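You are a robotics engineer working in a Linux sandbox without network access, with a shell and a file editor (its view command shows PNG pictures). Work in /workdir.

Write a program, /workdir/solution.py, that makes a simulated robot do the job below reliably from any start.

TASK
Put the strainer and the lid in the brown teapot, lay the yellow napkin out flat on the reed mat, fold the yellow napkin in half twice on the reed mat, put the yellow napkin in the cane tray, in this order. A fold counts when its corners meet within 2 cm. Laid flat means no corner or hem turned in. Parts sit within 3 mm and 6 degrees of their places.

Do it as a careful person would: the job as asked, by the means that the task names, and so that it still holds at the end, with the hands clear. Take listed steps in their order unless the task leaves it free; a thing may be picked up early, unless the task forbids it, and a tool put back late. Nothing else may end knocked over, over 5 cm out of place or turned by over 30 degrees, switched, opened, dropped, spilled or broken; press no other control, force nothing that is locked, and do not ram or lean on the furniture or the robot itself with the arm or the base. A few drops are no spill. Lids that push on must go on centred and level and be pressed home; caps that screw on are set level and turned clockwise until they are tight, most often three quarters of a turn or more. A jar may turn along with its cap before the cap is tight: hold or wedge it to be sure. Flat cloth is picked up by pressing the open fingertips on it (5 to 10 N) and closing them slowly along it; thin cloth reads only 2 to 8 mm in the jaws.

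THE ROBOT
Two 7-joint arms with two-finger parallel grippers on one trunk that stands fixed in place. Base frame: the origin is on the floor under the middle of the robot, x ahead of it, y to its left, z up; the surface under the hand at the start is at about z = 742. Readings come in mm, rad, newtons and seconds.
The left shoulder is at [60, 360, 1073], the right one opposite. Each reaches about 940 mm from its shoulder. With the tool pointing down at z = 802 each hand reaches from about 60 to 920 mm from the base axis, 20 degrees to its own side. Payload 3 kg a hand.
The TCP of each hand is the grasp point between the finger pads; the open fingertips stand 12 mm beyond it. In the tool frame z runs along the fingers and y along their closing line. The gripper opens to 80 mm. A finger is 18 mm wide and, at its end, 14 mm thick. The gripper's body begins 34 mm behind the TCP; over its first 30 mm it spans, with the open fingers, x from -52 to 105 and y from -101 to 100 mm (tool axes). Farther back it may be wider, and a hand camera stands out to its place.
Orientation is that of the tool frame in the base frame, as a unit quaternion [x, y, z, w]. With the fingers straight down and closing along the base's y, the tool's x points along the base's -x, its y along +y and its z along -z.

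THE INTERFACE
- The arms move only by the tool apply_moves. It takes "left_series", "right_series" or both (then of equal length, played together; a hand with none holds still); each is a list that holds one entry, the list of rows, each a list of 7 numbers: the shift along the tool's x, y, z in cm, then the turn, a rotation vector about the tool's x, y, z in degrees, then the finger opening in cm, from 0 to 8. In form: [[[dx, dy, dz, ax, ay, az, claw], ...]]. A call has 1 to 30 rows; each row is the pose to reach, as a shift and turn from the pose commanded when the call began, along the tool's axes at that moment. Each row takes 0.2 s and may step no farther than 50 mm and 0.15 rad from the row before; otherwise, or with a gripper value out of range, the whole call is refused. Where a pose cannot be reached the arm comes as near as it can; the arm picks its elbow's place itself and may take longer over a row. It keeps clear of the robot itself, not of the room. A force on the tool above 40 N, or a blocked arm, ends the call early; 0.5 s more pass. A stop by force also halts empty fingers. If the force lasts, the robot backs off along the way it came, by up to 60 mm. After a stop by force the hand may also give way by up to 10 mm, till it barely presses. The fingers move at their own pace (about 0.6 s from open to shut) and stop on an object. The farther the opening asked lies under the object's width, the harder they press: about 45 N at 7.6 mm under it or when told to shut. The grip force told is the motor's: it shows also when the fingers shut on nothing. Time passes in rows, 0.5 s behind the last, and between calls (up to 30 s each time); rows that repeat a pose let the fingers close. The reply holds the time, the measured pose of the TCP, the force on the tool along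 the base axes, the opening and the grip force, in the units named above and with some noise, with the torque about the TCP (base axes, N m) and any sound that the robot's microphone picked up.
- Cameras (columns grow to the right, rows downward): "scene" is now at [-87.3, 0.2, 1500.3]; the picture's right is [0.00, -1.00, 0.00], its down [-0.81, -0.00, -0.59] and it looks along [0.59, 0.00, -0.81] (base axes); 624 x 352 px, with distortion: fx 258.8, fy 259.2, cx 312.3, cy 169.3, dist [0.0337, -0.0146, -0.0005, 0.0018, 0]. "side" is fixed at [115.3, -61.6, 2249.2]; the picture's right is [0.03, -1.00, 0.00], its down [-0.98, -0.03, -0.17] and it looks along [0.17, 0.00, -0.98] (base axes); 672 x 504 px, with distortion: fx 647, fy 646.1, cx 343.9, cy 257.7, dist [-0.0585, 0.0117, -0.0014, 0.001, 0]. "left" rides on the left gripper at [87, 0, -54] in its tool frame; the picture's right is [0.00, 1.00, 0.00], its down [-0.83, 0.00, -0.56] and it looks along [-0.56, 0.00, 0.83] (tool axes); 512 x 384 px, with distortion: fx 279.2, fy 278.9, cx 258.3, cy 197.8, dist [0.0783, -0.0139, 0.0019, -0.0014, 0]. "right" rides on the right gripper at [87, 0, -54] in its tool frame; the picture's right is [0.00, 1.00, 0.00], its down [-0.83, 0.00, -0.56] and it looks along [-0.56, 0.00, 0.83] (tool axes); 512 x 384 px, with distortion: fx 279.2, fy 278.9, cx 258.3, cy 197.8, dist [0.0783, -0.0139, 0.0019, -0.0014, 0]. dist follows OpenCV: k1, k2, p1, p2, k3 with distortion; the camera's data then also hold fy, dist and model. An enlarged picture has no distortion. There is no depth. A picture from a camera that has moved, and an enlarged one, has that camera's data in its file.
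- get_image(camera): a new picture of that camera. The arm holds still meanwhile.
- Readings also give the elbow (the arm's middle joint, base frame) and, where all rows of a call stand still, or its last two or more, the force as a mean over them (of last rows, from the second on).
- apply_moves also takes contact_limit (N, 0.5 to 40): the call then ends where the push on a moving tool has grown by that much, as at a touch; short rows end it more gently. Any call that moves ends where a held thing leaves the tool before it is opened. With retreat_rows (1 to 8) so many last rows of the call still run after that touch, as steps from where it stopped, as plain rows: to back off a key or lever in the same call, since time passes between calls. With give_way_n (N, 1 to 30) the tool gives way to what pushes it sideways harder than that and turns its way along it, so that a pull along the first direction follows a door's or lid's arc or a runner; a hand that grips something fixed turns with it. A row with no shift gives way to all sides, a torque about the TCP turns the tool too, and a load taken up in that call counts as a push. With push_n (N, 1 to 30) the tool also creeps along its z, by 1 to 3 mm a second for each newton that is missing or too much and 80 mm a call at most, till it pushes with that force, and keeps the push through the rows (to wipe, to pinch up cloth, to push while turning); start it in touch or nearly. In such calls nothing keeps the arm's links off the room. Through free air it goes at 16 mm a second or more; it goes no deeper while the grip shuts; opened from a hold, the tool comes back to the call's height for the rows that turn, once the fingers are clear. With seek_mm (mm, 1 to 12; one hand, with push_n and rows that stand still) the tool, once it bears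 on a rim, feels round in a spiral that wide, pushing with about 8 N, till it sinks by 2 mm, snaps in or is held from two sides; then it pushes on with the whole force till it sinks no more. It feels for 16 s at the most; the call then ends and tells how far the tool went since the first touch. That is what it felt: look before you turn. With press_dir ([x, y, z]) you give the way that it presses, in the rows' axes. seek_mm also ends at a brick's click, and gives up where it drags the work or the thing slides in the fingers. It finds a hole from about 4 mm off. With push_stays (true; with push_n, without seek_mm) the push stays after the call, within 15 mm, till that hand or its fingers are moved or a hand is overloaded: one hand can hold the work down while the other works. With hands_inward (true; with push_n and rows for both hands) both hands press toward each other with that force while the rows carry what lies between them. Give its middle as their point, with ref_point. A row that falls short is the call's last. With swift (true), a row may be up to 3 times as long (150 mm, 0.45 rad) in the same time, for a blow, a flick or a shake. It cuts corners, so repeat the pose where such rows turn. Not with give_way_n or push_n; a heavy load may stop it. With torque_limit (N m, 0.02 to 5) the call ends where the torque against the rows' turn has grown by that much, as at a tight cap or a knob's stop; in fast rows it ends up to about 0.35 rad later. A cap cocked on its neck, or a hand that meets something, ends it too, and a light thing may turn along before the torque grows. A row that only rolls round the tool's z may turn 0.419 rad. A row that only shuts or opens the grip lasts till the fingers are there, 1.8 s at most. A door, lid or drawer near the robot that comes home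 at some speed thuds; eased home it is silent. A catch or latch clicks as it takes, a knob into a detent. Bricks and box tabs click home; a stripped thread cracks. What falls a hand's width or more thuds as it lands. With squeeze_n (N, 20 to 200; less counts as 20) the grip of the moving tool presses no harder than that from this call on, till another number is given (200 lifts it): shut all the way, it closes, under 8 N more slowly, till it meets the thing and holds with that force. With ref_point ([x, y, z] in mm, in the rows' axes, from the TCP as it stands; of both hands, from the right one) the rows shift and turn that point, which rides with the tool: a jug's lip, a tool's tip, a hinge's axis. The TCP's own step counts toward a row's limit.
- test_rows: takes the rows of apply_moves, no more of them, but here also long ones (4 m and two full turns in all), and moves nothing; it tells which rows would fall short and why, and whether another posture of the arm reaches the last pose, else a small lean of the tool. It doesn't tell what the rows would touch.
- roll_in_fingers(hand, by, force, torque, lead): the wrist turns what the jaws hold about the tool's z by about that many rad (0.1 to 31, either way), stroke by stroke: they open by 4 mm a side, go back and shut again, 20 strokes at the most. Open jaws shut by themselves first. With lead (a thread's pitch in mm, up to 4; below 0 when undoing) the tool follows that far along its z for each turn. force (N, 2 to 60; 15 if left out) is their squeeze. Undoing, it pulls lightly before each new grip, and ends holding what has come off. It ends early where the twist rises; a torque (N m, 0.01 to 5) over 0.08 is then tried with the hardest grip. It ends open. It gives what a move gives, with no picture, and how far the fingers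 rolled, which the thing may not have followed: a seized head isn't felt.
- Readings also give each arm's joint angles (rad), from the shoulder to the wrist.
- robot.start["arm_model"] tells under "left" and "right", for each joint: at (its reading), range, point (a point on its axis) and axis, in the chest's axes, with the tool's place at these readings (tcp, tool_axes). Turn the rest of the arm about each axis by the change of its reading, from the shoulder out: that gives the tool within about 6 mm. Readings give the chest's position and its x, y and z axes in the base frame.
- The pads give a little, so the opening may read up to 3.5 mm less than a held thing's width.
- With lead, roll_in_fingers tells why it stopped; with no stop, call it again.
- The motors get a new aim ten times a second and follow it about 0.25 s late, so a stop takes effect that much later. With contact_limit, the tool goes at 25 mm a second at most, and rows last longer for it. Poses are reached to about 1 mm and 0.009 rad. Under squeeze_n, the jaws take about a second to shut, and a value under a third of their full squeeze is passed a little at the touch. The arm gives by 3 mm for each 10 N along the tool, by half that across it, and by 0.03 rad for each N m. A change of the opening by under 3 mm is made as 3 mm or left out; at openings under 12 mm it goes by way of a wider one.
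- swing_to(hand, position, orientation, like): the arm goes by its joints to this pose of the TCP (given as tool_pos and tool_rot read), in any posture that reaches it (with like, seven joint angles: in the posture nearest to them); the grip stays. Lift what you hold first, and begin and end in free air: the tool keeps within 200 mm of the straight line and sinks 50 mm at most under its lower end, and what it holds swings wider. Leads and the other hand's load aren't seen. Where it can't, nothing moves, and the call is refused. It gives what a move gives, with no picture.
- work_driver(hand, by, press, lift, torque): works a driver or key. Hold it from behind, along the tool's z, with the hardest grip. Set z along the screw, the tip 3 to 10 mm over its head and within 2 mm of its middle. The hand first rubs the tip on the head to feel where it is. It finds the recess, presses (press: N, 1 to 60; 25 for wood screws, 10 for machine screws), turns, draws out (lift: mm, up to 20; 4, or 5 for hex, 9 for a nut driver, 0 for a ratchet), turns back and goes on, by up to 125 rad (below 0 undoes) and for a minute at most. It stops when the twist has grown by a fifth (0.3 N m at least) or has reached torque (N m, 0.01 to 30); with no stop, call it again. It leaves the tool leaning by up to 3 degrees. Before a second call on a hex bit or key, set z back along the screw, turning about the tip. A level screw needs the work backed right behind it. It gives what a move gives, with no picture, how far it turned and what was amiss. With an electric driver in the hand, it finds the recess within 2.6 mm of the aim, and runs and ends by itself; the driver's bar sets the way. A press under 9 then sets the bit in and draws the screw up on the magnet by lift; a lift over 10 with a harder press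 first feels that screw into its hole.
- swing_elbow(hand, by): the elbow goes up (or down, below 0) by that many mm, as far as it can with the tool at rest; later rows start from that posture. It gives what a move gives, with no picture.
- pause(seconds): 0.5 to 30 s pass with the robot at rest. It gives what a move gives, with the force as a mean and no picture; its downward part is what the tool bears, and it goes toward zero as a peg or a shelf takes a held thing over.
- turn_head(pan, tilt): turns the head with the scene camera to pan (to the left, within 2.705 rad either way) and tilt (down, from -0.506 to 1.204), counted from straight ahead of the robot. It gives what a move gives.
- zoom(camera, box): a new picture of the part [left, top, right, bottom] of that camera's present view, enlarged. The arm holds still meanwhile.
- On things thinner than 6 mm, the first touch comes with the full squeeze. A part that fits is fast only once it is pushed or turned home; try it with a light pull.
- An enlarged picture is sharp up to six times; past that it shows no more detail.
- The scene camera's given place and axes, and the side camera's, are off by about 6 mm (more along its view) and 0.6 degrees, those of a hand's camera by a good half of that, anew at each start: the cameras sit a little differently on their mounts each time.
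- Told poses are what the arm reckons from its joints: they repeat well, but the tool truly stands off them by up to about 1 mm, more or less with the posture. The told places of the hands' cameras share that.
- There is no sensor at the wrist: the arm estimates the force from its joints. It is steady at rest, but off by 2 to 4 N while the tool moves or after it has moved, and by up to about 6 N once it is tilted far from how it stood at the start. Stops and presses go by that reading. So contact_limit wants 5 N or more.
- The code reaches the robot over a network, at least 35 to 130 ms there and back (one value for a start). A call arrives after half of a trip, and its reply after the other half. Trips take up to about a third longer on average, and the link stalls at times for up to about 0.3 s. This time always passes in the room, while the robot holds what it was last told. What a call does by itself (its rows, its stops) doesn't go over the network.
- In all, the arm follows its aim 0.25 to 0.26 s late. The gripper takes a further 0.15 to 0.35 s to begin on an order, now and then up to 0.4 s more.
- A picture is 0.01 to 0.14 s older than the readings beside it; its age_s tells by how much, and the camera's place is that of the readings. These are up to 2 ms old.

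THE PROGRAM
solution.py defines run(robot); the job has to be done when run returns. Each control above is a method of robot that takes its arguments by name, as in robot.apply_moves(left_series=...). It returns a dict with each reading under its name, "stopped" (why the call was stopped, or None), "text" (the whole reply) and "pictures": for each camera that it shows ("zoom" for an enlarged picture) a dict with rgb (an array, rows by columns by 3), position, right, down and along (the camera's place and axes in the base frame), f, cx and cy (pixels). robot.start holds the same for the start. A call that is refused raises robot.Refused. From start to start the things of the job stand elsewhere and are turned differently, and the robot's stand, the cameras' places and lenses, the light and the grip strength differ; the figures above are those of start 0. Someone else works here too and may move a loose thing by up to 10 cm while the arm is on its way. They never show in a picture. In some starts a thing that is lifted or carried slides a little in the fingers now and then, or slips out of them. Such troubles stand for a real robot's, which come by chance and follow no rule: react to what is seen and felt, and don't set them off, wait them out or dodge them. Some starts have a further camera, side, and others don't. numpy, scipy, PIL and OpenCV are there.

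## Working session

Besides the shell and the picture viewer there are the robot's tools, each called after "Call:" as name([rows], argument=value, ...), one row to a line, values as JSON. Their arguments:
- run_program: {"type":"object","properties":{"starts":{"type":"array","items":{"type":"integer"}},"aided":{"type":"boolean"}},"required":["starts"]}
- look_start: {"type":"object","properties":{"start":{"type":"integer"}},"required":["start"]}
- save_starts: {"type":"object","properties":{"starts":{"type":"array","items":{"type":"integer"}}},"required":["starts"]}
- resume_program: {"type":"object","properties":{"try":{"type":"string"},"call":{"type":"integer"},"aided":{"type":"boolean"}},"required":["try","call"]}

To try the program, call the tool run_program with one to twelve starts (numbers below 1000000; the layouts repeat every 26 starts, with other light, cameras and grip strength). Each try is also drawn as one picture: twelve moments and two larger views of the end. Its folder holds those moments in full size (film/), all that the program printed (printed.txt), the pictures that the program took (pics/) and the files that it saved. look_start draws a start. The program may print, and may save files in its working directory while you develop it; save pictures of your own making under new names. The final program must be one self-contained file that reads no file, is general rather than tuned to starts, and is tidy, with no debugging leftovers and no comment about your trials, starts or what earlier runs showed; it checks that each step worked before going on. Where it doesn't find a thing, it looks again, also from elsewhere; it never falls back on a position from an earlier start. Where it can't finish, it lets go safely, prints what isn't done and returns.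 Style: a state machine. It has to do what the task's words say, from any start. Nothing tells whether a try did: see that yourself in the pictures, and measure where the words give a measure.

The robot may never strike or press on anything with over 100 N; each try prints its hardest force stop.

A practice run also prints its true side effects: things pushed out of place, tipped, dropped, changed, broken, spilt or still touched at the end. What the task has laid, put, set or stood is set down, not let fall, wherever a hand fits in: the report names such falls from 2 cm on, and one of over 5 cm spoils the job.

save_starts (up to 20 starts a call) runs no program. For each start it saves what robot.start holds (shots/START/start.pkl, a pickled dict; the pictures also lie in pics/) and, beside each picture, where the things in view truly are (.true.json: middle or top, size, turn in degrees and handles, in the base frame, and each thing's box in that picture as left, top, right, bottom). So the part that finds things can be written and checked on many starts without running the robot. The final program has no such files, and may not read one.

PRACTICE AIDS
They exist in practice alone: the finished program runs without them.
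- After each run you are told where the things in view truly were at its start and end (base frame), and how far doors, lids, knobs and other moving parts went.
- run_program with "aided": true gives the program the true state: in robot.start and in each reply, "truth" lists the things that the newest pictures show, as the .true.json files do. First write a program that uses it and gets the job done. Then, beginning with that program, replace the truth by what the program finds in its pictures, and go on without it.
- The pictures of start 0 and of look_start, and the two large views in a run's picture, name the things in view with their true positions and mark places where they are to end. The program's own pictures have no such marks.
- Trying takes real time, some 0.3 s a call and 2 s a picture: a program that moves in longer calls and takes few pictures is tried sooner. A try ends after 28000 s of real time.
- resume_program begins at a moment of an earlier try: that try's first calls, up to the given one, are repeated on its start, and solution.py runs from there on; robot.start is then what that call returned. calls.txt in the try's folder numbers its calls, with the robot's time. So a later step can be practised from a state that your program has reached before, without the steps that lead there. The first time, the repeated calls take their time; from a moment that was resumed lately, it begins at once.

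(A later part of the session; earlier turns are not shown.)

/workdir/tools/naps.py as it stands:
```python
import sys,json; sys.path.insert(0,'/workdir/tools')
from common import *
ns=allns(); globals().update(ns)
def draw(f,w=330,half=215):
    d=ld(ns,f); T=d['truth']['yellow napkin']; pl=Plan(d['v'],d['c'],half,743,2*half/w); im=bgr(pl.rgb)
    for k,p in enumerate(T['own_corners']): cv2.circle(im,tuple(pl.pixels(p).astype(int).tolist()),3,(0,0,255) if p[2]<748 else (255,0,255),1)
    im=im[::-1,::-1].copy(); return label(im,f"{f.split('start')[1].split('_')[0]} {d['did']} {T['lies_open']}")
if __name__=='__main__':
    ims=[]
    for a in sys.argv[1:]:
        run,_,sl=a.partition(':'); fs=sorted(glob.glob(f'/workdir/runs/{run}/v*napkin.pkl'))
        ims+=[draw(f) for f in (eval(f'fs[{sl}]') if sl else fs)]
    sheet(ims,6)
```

View /tmp/m.png

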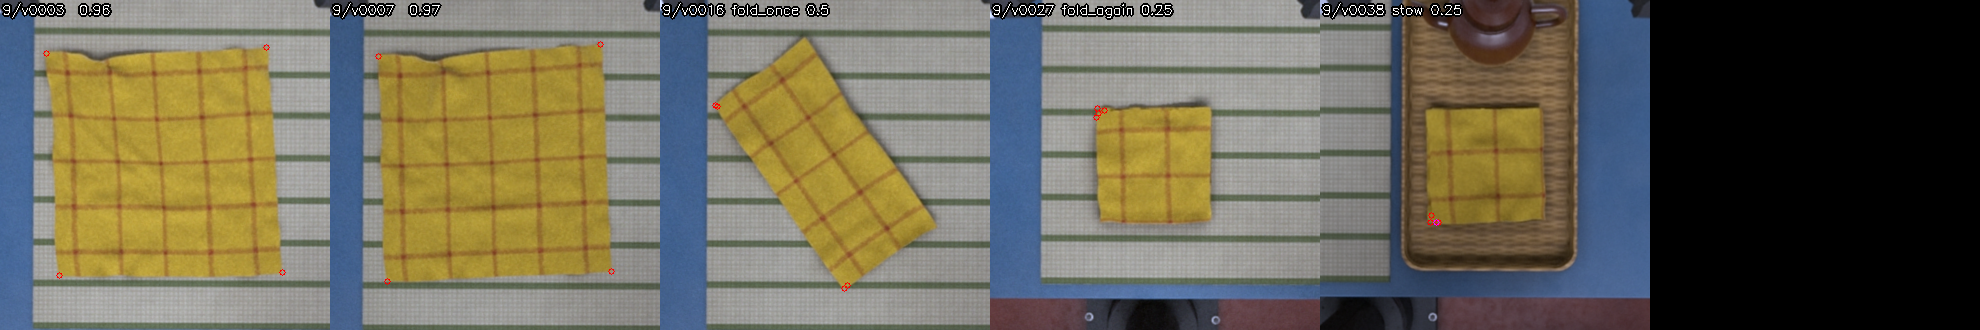

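```bash
cd /workdir; python3 tools/naps.py 020_start30:2:14 020_start31:3:15 020_start42:2:8; grep -h NAPKIN runs/020_start30/log.txt | sed -n 3,14p | cut -c1-230;  grep -h NAPKIN runs/020_start31/log.txt | sed -n 4,15p | cut -c1-230; grep -hE 'NAPKIN|slide|TEST' runs/020_start42/log.txt | sed -n 3,22p | cut -c1-230
```

```text
[102 181s 545] NAPKIN after lay area 81 box [277.2 298.3] flaws [55.5 -8.5  1.  -6.1 13.7 -6.9 70.2 -8.7] open 0.78 near 275 all 399 [[694, -134, 743], [732, 138, 748], [476, 34, 743], [403, -87, 743]]
[117 211s 692] NAPKIN after lay area 100 box [296.4 297.2] flaws [12.2 -9.1  1.3 -9.1 -0.3 -7.5 -0.3 -4.8] open 0.97 near 286 all 413 [[702, 149, 743], [416, 144, 743], [426, -145, 753], [709, -147, 745]]
[125 232s 754] NAPKIN after comb0 area 100 box [296.2 298.3] flaws [10.2 -9.  -0.3 -8.5 -0.3 -7.  -0.3 -7.1] open 0.96 near 288 all 413 [[700, 149, 743], [412, 146, 743], [421, -143, 753], [703, -147, 746]]
[131 247s 791] NAPKIN after iron0 area 101 box [295.9 296.9] flaws [12.9 -8.9  2.  -9.3 -0.3 -8.1 -0.3 -6.8] open 0.97 near 291 all 415 [[700, 148, 743], [411, 143, 743], [408, -147, 751], [699, -149, 745]]
[139 268s 850] NAPKIN after comb0 area 101 box [296.3 296.5] flaws [11.9 -8.4  0.6 -8.6 -0.3 -7.5 -0.3 -7.2] open 0.97 near 290 all 413 [[704, 147, 743], [416, 149, 743], [410, -143, 753], [700, -150, 745]]
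[145 284s 886] NAPKIN after iron0 area 100 box [296.4 297.1] flaws [17.7 -8.4  3.9 -9.3 -0.3 -8.4 -0.3 -6.7] open 0.96 near 290 all 417 [[705, 146, 743], [415, 146, 743], [404, -143, 751], [694, -151, 745]]
[160 306s 969] NAPKIN after lay area 98 box [293.6 294.2] flaws [13.9 -9.3  2.9 -7.  -0.3 -7.2 -0.2 -7.2] open 0.95 near 287 all 412 [[713, 153, 743], [429, 152, 743], [423, -140, 755], [710, -137, 744]]
[168 327s 1018] NAPKIN after comb0 area 99 box [295.1 295.3] flaws [12.4 -9.4  2.1 -6.7 -0.3 -6.9 -0.2 -7.2] open 0.96 near 287 all 412 [[704, 143, 743], [417, 148, 743], [409, -144, 755], [696, -146, 745]]
[174 342s 1049] NAPKIN after iron0 area 99 box [293.4 298. ] flaws [17.4 -9.4  5.  -7.4 -0.4 -7.5 -0.2 -6.6] open 0.95 near 289 all 415 [[704, 142, 743], [416, 145, 743], [403, -143, 751], [692, -148, 745]]
[182 362s 1096] NAPKIN after comb0 area 99 box [294.6 295.6] flaws [13.7 -8.9  2.2 -7.2 -0.3 -7.7 -0.2 -7.3] open 0.96 near 291 all 414 [[707, 139, 743], [420, 151, 743], [400, -139, 752], [691, -149, 745]]
[188 378s 1125] NAPKIN after iron0 area 99 box [293.1 298.7] flaws [17.4 -9.8  4.3 -7.5 -0.4 -8.3 -0.2 -6.9] open 0.95 near 289 all 416 [[707, 139, 743], [419, 149, 743], [398, -139, 751], [687, -151, 745]]
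[199 400s 1198] NAPKIN after lay area 99 box [292.8 295.7] flaws [12.8 -9.6  2.  -7.2 -0.3 -7.8 -0.2 -7.4] open 0.96 near 291 all 413 [[711, 150, 743], [427, 148, 743], [420, -143, 752], [711, -143, 746]]
[107 193s 679] NAPKIN after lay area 76 box [274.9 285. ] flaws [ 1.3 16.7 82.4 18.1 53.4  7.2 69.8  4.5] open 0.73 near 235 all 330 [[675, 155, 765], [497, 157, 744], [436, -72, 752], [664, -15, 743]]
[118 217s 772] NAPKIN after lay area 93 box [293.1 294.3] flaws [ -0.4 -10.7   0.1  -7.6  33.5  -5.1  39.8  -8.2] open 0.9 near 276 all 408 [[715, 205, 743], [482, 184, 744], [395, -48, 750], [682, -69, 743]]
[128 244s 846] NAPKIN after comb6 area 100 box [293.6 301.2] flaws [ -0.3 -10.2  -0.2  -7.3  16.7  -6.7  -0.2  -4.8] open 0.96 near 282 all 412 [[705, 202, 743], [413, 223, 743], [385, -58, 749], [674, -78, 743]]
[135 262s 885] NAPKIN after comb4 area 100 box [295.2 298.8] flaws [ -0.3 -10.4  -0.2  -7.1  16.4  -6.6  -0.2  -4.4] open 0.96 near 284 all 414 [[717, 209, 743], [424, 230, 743], [396, -53, 749], [687, -71, 743]]
[141 278s 914] NAPKIN after iron4 area 100 box [296.4 300.5] flaws [ -0.3 -10.2  -0.2  -6.1  15.7  -6.3  -0.2  -5.4] open 0.96 near 285 all 418 [[719, 215, 743], [428, 231, 743], [398, -52, 749], [689, -68, 743]]
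[149 298s 945] NAPKIN after comb4 area 100 box [295.  301.8] flaws [ -0.3 -10.3  -0.1  -6.2  15.9  -6.1  -0.2  -3.9] open 0.96 near 285 all 417 [[716, 214, 743], [424, 228, 743], [398, -56, 749], [691, -67, 743]]
[155 314s 978] NAPKIN after iron4 area 100 box [296.6 301.7] flaws [ -0.3 -10.5  -0.1  -6.1  15.6  -6.8  -0.2  -4.6] open 0.96 near 285 all 418 [[717, 215, 743], [424, 228, 743], [399, -56, 749], [691, -67, 743]]
[168 340s 1078] NAPKIN after lay area 97 box [293.  301.6] flaws [15.8 -7.9 -0.1 -8.2 -0.4 -7.4  2.2 -4.5] open 0.93 near 283 all 405 [[691, 209, 743], [401, 199, 743], [407, -79, 754], [681, -74, 743]]
[176 361s 1117] NAPKIN after comb0 area 99 box [296.4 303.3] flaws [ 2.6 -8.7 -0.2 -7.4 15.4 -8.1  2.9 -3.2] open 0.95 near 286 all 410 [[711, 223, 743], [417, 217, 744], [413, -59, 754], [696, -63, 743]]
[183 379s 1148] NAPKIN after comb4 area 99 box [297.3 301.7] flaws [ 3.5 -8.9 -0.2 -7.2 15.5 -8.1  3.7 -2.7] open 0.94 near 287 all 410 [[709, 226, 743], [415, 215, 744], [415, -60, 754], [697, -61, 743]]
[189 395s 1185] NAPKIN after iron4 area 99 box [299.4 300.7] flaws [ 3.1 -9.2 -0.2 -7.  15.8 -8.   3.4 -2.5] open 0.95 near 288 all 412 [[710, 228, 743], [416, 216, 744], [416, -60, 754], [699, -60, 743]]
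[196 414s 1222] NAPKIN after comb4 area 99 box [299.9 300.9] flaws [ 2.7 -9.4 -0.2 -6.7 15.5 -8.8  2.9 -2.6] open 0.95 near 287 all 411 [[708, 226, 743], [414, 214, 744], [416, -63, 754], [699, -61, 743]]
[96 160s 422] NAPKIN after lay area 70 box [231.1 291.1] flaws  open 0.66 near 209 all 315 [[433, -129, 743], [642, -128, 743], [602, 120, 743], [491, 148, 743]]
[107 186s 516] NAPKIN after lay area 97 box [296.  296.8] flaws [-0.2 -1.4 34.5 -1.8 14.   2.  33.7 -0.9] open 0.92 near 271 all 401 [[372, -158, 743], [643, -135, 755], [644, 136, 755], [380, 105, 743]]
[109 193s 527]    slide True [542.9 -12.3] 92.15358798156483 [77.9 -6.6]
[112 199s 543]    slide True [510.9 -23. ] 92.1535879815648 [-81.  -0.]
[114 204s 551] NAPKIN after comb2 area 99 box [295.7 299.5] flaws [-0.3 -1.2 34.  -2.5 11.4 -0.6 29.7 -2.2] open 0.95 near 273 all 405 [[365, -172, 743], [636, -142, 755], [637, 128, 755], [368, 104, 743]]
[120 217s 585] NAPKIN after iron2 area 100 box [295.9 300.7] flaws [-0.3 -7.9 -0.3 -6.2 12.1 -1.4 29.2 -3.1] open 0.95 near 289 all 405 [[365, -172, 743], [654, -160, 756], [637, 128, 755], [368, 104, 743]]
[123 226s 607]    slide True [483.3 -23.3] 92.10901177013135 [-180.5    2.5]
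[126 234s 628]    slide True [412.7 -16.7] 92.10901177013135 [187.1   0. ]
[128 239s 635] NAPKIN after comb6 area 99 box [296.3 296.6] flaws [-0.3 -6.6 -0.3 -6.6 12.4 -1.4 29.4 -2.9] open 0.96 near 286 all 408 [[357, -148, 743], [641, -192, 756], [688, 90, 755], [419, 124, 743]]
[130 245s 645]    slide True [451.8 -15.2] 79.80340452238337 [-12.8   9. ]
[132 250s 652] NAPKIN after centre area 100 box [296.7 298.9] flaws [-0.3 -7.3 -0.3 -6.5 11.5 -1.2 27.5 -3.1] open 0.96 near 288 all 408 [[347, -141, 743], [631, -187, 756], [678, 97, 755], [408, 132, 743]]
[134 256s 662]    slide True [450.5 -10.7] 79.75369432096753 [-2.8  3. ]
[137 263s 670] NAPKIN after centre area 100 box [296.1 299.3] flaws [-0.3 -7.4 -0.3 -6.3 12.   0.  29.6 -2.5] open 0.95 near 288 all 408 [[345, -139, 743], [629, -186, 756], [677, 98, 755], [408, 132, 743]]
[139 270s 681]    slide True [443.2  -8.1] 79.67899782595502 [-2.2  1.8]
[141 274s 689] NAPKIN after centre area 100 box [296.2 299.5] flaws [-0.3 -7.6 -0.3 -6.1 12.2  0.2 30.1 -2.5] open 0.96 near 288 all 408 [[344, -137, 743], [628, -185, 756], [676, 99, 755], [407, 132, 743]]
[143 281s 699]    slide True [447.9  -8.2] 79.62691317906592 [-0.7  0.7]
[145 286s 707] NAPKIN after centre area 99 box [296.1 299.4] flaws [-0.3 -7.8 -0.3 -6.3 12.1  0.2 30.1 -2.5] open 0.96 near 288 all 408 [[343, -137, 743], [627, -185, 756], [676, 99, 755], [407, 132, 743]]
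[147 292s 718]    slide True [435.5  -5.6] 79.62862438838579 [-1.   0.5]
[149 297s 724] NAPKIN after centre area 100 box [296.1 299.5] flaws [-0.3 -7.7 -0.3 -6.4 12.  -2.  27.3 -4. ] open 0.96 near 288 all 408 [[343, -137, 743], [627, -185, 756], [676, 99, 755], [405, 134, 743]]
[151 304s 734]    slide True [442.4  -7. ] 79.61506831062796 [-0.7  0.6]
```

View /tmp/m.png

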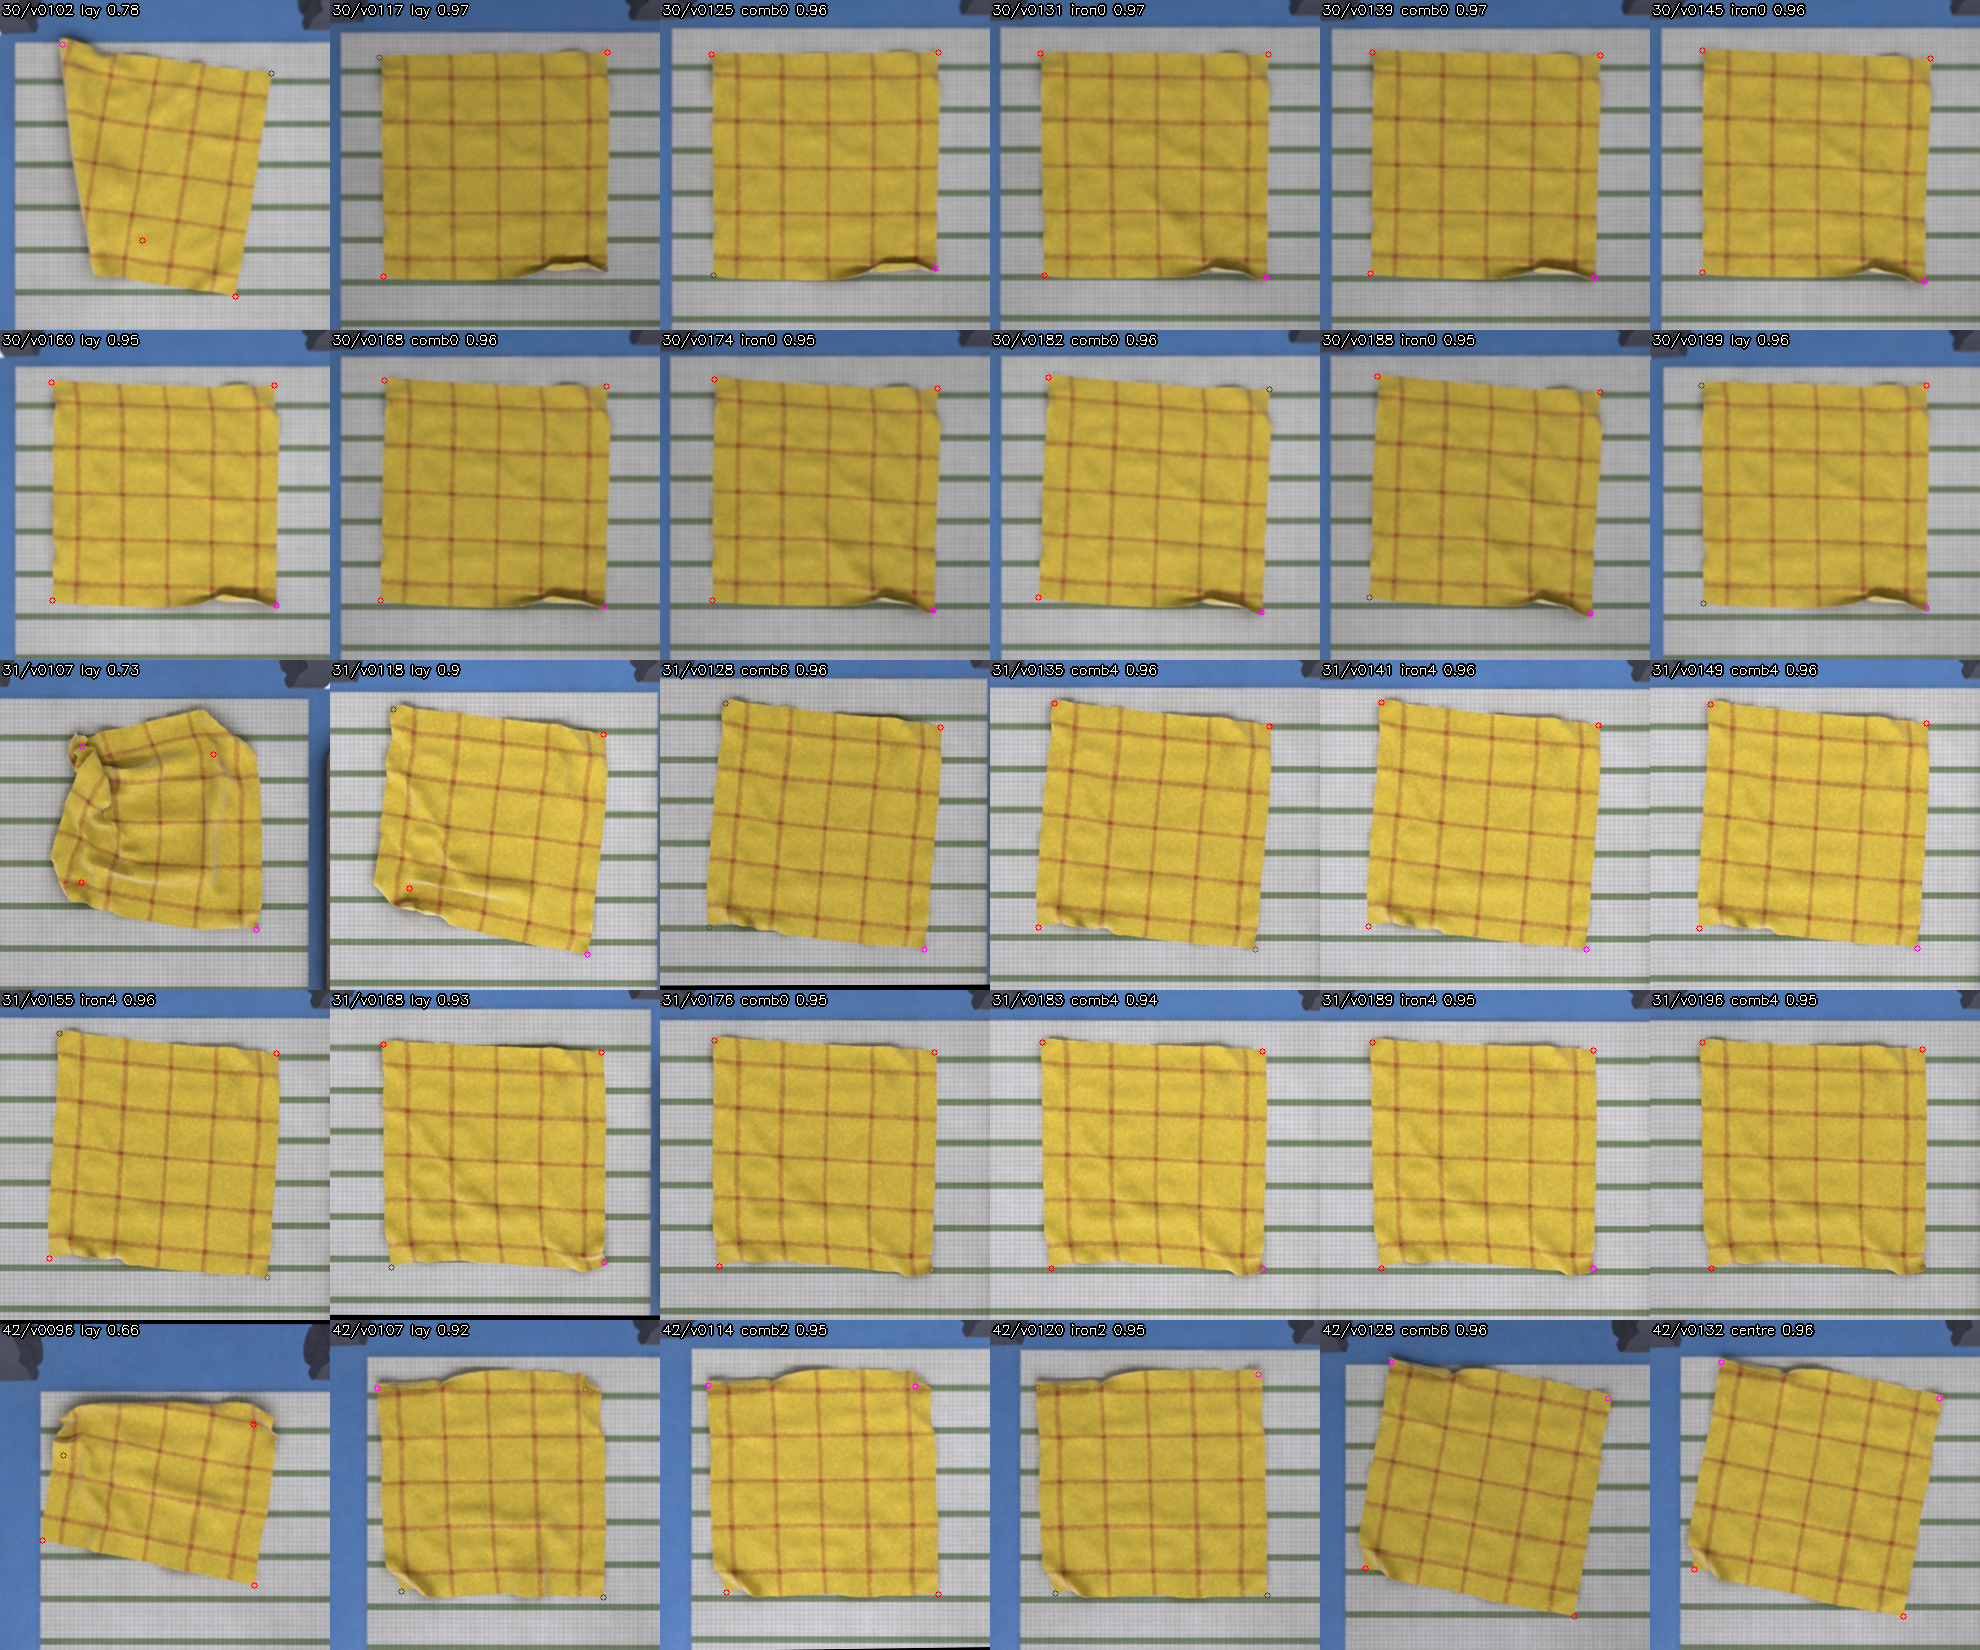

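```bash
cd /workdir/dev; wc -l p_*.py; cat p_head.py p_core.py
```

```text
  347 p_cloth.py
  293 p_core.py
  169 p_eyes.py
  162 p_fold.py
    4 p_head.py
   61 p_job.py
  173 p_outline.py
  115 p_shapes.py
  174 p_teapot.py
 1498 total
"""Puts the strainer and the lid in the teapot, lays the napkin out flat, folds it twice and stows it in the tray.

Lengths are in mm and angles in degrees, in the robot's base frame. Job at the end of the file is the state machine.
"""
import copy
from collections import Counter, namedtuple
from itertools import product

import cv2
import numpy as np
from scipy.ndimage import gaussian_filter1d, maximum_filter1d
from scipy.optimize import least_squares
from scipy.spatial.transform import Rotation

HANDS = ("left", "right")
SIDE = {"left": 1.0, "right": -1.0}
UP = np.array([0.0, 0.0, 1.0])
FINGERS_DOWN = np.diag([-1.0, 1.0, -1.0])
FINGERTIP = 12.0          # mm from the TCP to the end of the fingers
FINGER_WIDTH = 18.0
WRIST_BACK, WRIST_SIDE = 207.0, 88.0
ARM_SPAN = 702.0          # shoulder to wrist, a little short of the stretched arm
SAFE_HEIGHT = 890.0       # the fingers pass over everything on the table

# A stop on a hand's way. None keeps a value; step is the length of a row in mm.
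To = namedtuple("To", "position rotation claw step", defaults=(None, None, None, 45.0))


# ---------------------------------------------------------------- geometry

def unit(v):
    v = np.asarray(v, float)
    return v / max(np.linalg.norm(v), 1e-9)


def dist(a, b):
    return float(np.linalg.norm(np.asarray(a, float) - np.asarray(b, float)))


def heading(v):
    return float(np.degrees(np.arctan2(v[1], v[0])))


def along(degrees):
    return np.array([np.cos(np.radians(degrees)), np.sin(np.radians(degrees))])


def wrap(degrees):
    return (degrees + 180.0) % 360.0 - 180.0


def across(v):
    """The plane vector turned a quarter to the left."""
    return np.array([-v[1], v[0]], float)


def at(xy, z):
    return np.array([xy[0], xy[1], z], float)


def turn(axis, degrees):
    return Rotation.from_rotvec(unit(axis) * np.radians(degrees)).as_matrix()


def tool(yaw, tilt=0.0):
    """Fingers down, the camera behind them as seen along yaw; tilt swings the fingers toward yaw."""
    return turn(UP, yaw) @ turn([0, -1, 0], tilt) @ FINGERS_DOWN


def fingertip_drop(rotation, claw):
    """How far the lowest edge of the fingertips lies under the TCP."""
    return float(np.abs(rotation[2]) @ [FINGER_WIDTH / 2, claw / 2 + 7, FINGERTIP])


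def other(hand):
    return HANDS[hand == "left"]


def yaw_of(rotation):
    q = Rotation.from_matrix(rotation @ FINGERS_DOWN).as_quat()
    return wrap(2 * np.degrees(np.arctan2(q[2], q[3])))


# ---------------------------------------------------------------- arms

class Arms:
    """Moves the two hands through poses given in the base frame."""

    def __init__(self, robot):
        self.robot = robot
        self.reading = dict(robot.start)
        self.aim = {h: self.pose(h) for h in HANDS}
        self.claw = {h: min(self.opening(h), 80.0) if self.grip(h) < 3 else 0.0 for h in HANDS}
        chest = np.array(robot.start["chest position"])
        self.shoulder = {h: chest + robot.start["arm_model"][h]["point"][0] for h in HANDS}

    def pose(self, hand):
        return (np.array(self.reading[hand + "_tool_pos"], float),
                Rotation.from_quat(self.reading[hand + "_tool_rot"]).as_matrix())

    def opening(self, hand):
        return self.reading[hand + "_opening"]

    def grip(self, hand):
        return self.reading[hand + "_grasp_force"]

    def force(self, hand):
        return np.array(self.reading[hand + "_ft_force"], float)

    def call(self, name, **arguments):
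        reply = getattr(self.robot, name)(**arguments)
        self.reading.update(reply)
        return reply

    def bearing(self, hand, point):
        return heading(np.asarray(point)[:2] - self.shoulder[hand][:2])

    def spare(self, hand, position, rotation):
        """How many mm of reach the arm has left at this pose."""
        axis = rotation[:, 2]
        d = position - WRIST_BACK * axis - self.shoulder[hand]
        lengthwise = d @ axis
        return ARM_SPAN - np.hypot(lengthwise, np.linalg.norm(d - lengthwise * axis) - WRIST_SIDE)

    def leaned(self, hand, position, rotation):
        """The rotation, with the fingers swung outward as far as it takes to reach the position."""
        hinge = at(-across(along(self.bearing(hand, position))), 0)
        options = [turn(hinge, a) @ rotation for a in range(0, 61, 3)]
        spare = [self.spare(hand, position, r) for r in options]
        return next((r for r, s in zip(options, spare) if s >= 0), options[int(np.argmax(spare))])

    def roll(self, hand, position, yaw):
        """How far the wrist is rolled from the middle of its range."""
        return wrap(yaw - self.bearing(hand, position) + 45 * SIDE[hand])

    def rows(self, hand, poses):
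        p0, r0 = self.aim[hand]
        return [[float(v) for v in (*(r0.T @ (p - p0) / 10),
                                    *Rotation.from_matrix(r0.T @ r).as_rotvec(degrees=True), claw / 10)]
                for p, r, claw in poses]

    def unwound(self, hand, position, rotation):
        """A pose as six numbers that blend without taking the wrist through its end stop."""
        yaw = yaw_of(rotation)
        lean = Rotation.from_matrix(turn(UP, -yaw) @ rotation @ FINGERS_DOWN).as_rotvec(degrees=True)
        yaw = self.roll(hand, position, yaw) + self.bearing(hand, position) - 45 * SIDE[hand]
        return np.r_[position, yaw, lean[:2]]

    def trace(self, ways):
        """Cuts the ways of the hands into rows of equal number."""
        now = {h: To(*self.aim[h], self.claw[h]) for h in ways}
        poses = {h: [] for h in ways}
        for k in range(max(map(len, ways.values()))):
            ends, count = {}, 1
            for h, way in ways.items():
                goal = To(*(old if new is None else new for old, new in zip(now[h], way[min(k, len(way) - 1)])))
                ends[h] = self.unwound(h, *now[h][:2]), self.unwound(h, *goal[:2])
                change = ends[h][1] - ends[h][0]
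                count = max(count, int(np.ceil(np.linalg.norm(change[:3]) / goal.step)),
                            int(np.ceil((abs(change[3]) + np.linalg.norm(change[4:])) / 8.4)))
                now[h] = goal
            for h in ways:
                for v in np.linspace(*ends[h], count + 1)[1:]:
                    lean = Rotation.from_rotvec([v[4], v[5], 0], degrees=True).as_matrix()
                    poses[h].append((v[:3], turn(UP, v[3]) @ lean @ FINGERS_DOWN, now[h].claw))
        return poses

    def move(self, ways, rest=0, **options):
        """Plays the ways together. True if every hand got to the end of its way."""
        poses = {h: p + p[-1:] * rest for h, p in self.trace(ways).items()}
        for first in range(0, len(next(iter(poses.values()))), 30):
            part = {h: p[first:first + 30] for h, p in poses.items()}
            reply = self.call("apply_moves", **{h + "_series": [self.rows(h, p)] for h, p in part.items()}, **options)
            arrived = not reply["stopped"]
            for h, p in part.items():
                position, rotation, self.claw[h] = p[-1]
                off = dist(self.pose(h)[0], position) > 12 or \
                    Rotation.from_matrix(rotation.T @ self.pose(h)[1]).magnitude() > 0.06
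                self.aim[h] = self.pose(h) if reply["stopped"] or off else (position, rotation)
                arrived &= not off
            if not arrived:
                return False
        return True

    def clear(self, ways):
        """True if the hands can go these ways without falling short."""
        series = {}
        for h, poses in self.trace(ways).items():
            picked = np.linspace(len(poses) - 1, 0, min(len(poses), 30)).round().astype(int)[::-1]
            series[h + "_series"] = [self.rows(h, [poses[k] for k in picked])]
        try:
            return not any("fall short" in key for key in self.robot.test_rows(**series))
        except self.robot.Refused:
            return False

    def swing(self, hand, position, rotation, **options):
        try:
            self.call("swing_to", hand=hand, position=position.tolist(),
                      orientation=Rotation.from_matrix(rotation).as_quat().tolist(), **options)
        except self.robot.Refused:
            return False
        self.aim[hand] = self.pose(hand)
        return True

    def unwind(self, hand):
        """Brings a twisted upper arm back into the plane of the arm, with the tool left where it is."""
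        joints = [float(j) for j in self.reading[hand + "_joint angles"]]
        if abs(joints[2]) > 0.55 and self.aim[hand][0][2] > SAFE_HEIGHT + 30:
            joints[0] = -SIDE[hand] * float(np.radians(self.bearing(hand, self.aim[hand][0])))
            joints[2] = joints[4] = 0.0
            self.swing(hand, *self.aim[hand], like=joints)

    def travel(self, goals):
        """Lifts the hands off the work and apart, and takes them to their goals in free air."""
        gap = (self.aim["left"][0] - self.aim["right"][0])[:2]
        apart = at(unit(gap), 0) * max(340 - np.linalg.norm(gap), 0) / 2
        goals = {h: goal._replace(rotation=self.aim[h][1]) if goal.rotation is None else goal for h, goal in goals.items()}
        ways = {h: [To(self.raised(h, 790), step=30), To(self.raised(h, SAFE_HEIGHT) + SIDE[h] * apart), goal]
                for h, goal in goals.items()}
        arrived = self.move(ways, rest=1)
        for hand in sorted(goals, key=lambda h: -SIDE[h] * goals[h].position[1]):
            self.unwind(hand)
            if not (arrived or self.move({hand: [To(self.raised(hand, SAFE_HEIGHT + 50)), goals[hand]]}, rest=1)):
                self.swing(hand, *goals[hand][:2])
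        return all(dist(self.aim[h][0], goal.position) < 10 for h, goal in goals.items())

    def settle(self, hand):
        """Takes up what the hand is off its aim."""
        self.move({hand: [To(2 * self.aim[hand][0] - self.pose(hand)[0])]})

    def shifted(self, hand, by):
        return self.aim[hand][0] + np.asarray(by, float)

    def raised(self, hand, z):
        """Straight above the hand, no lower than z."""
        return at(self.aim[hand][0], max(self.aim[hand][0][2], z))


# ---------------------------------------------------------------- cameras

class View:
    """A picture with its camera."""

    def __init__(self, picture, gain=1.0):
        self.rgb = np.ascontiguousarray(picture["rgb"] * gain, np.float32)
        self.position = np.array(picture["position"], float)
        self.axes = np.array([picture[k] for k in ("right", "down", "along")], float)
        self.focal = np.array([picture["f"], picture.get("fy", picture["f"])], float)
        self.centre = np.array([picture["cx"], picture["cy"]], float)
        self.distortion = np.array(picture.get("dist", np.zeros(5)), float)
        self.size = np.array(self.rgb.shape[1::-1], float)

    def remounted(self, error):
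        """The same view from a camera that is shifted (mm) and turned (degrees) along its own axes."""
        view = copy.copy(self)
        view.position = self.position + error[:3] @ self.axes
        view.axes = Rotation.from_rotvec(error[3:], degrees=True).as_matrix() @ self.axes
        return view

    def pixels(self, points):
        local = (np.asarray(points, float) - self.position) @ self.axes.T
        depth = np.maximum(local[..., 2], 1e-3)
        x, y = np.clip(local[..., 0] / depth, -2, 2), np.clip(local[..., 1] / depth, -2, 2)
        k1, k2, p1, p2, k3 = self.distortion
        r = np.minimum(x * x + y * y, 3.0)
        gain = 1 + r * (k1 + r * (k2 + r * k3))
        return np.stack([x * gain + 2 * p1 * x * y + p2 * (r + 2 * x * x),
                         y * gain + 2 * p2 * x * y + p1 * (r + 2 * y * y)], -1) * self.focal + self.centre

    def rays(self, pixels):
        flat = (np.asarray(pixels, float).reshape(-1, 2) - self.centre) / self.focal
        flat = cv2.undistortPoints(flat[:, None], np.eye(3), self.distortion)[:, 0]
        return np.c_[flat, np.ones(len(flat))] @ self.axes

    def on_plane(self, pixels, z):
        rays = self.rays(pixels)
        return self.position[:2] + rays[:, :2] * ((z - self.position[2]) / rays[:, 2])[:, None]


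class Plan:
    """A view drawn onto a level plane: rows run along the base's x, columns along its y."""

    def __init__(self, view, middle, half, z, scale=1.0):
        self.origin = np.asarray(middle, float)[:2] - half
        self.scale = scale
        count = np.ceil(2 * np.broadcast_to(half, 2) / scale).astype(int)
        grid = np.stack(np.meshgrid(np.arange(count[0]), np.arange(count[1]), indexing="ij"), -1)
        self.grid = self.origin + grid * scale
        uv = view.pixels(np.dstack([self.grid, np.full(count, z)])).astype(np.float32)
        self.seen = ((uv > 1) & (uv < view.size - 2)).all(-1)
        self.rgb = cv2.remap(view.rgb, uv[..., 0], uv[..., 1], cv2.INTER_LINEAR)

    def points(self, pixels):
        return self.origin + np.asarray(pixels, float)[..., ::-1] * self.scale

    def pixels(self, points):
        return ((np.asarray(points, float)[..., :2] - self.origin) / self.scale)[..., ::-1]
```

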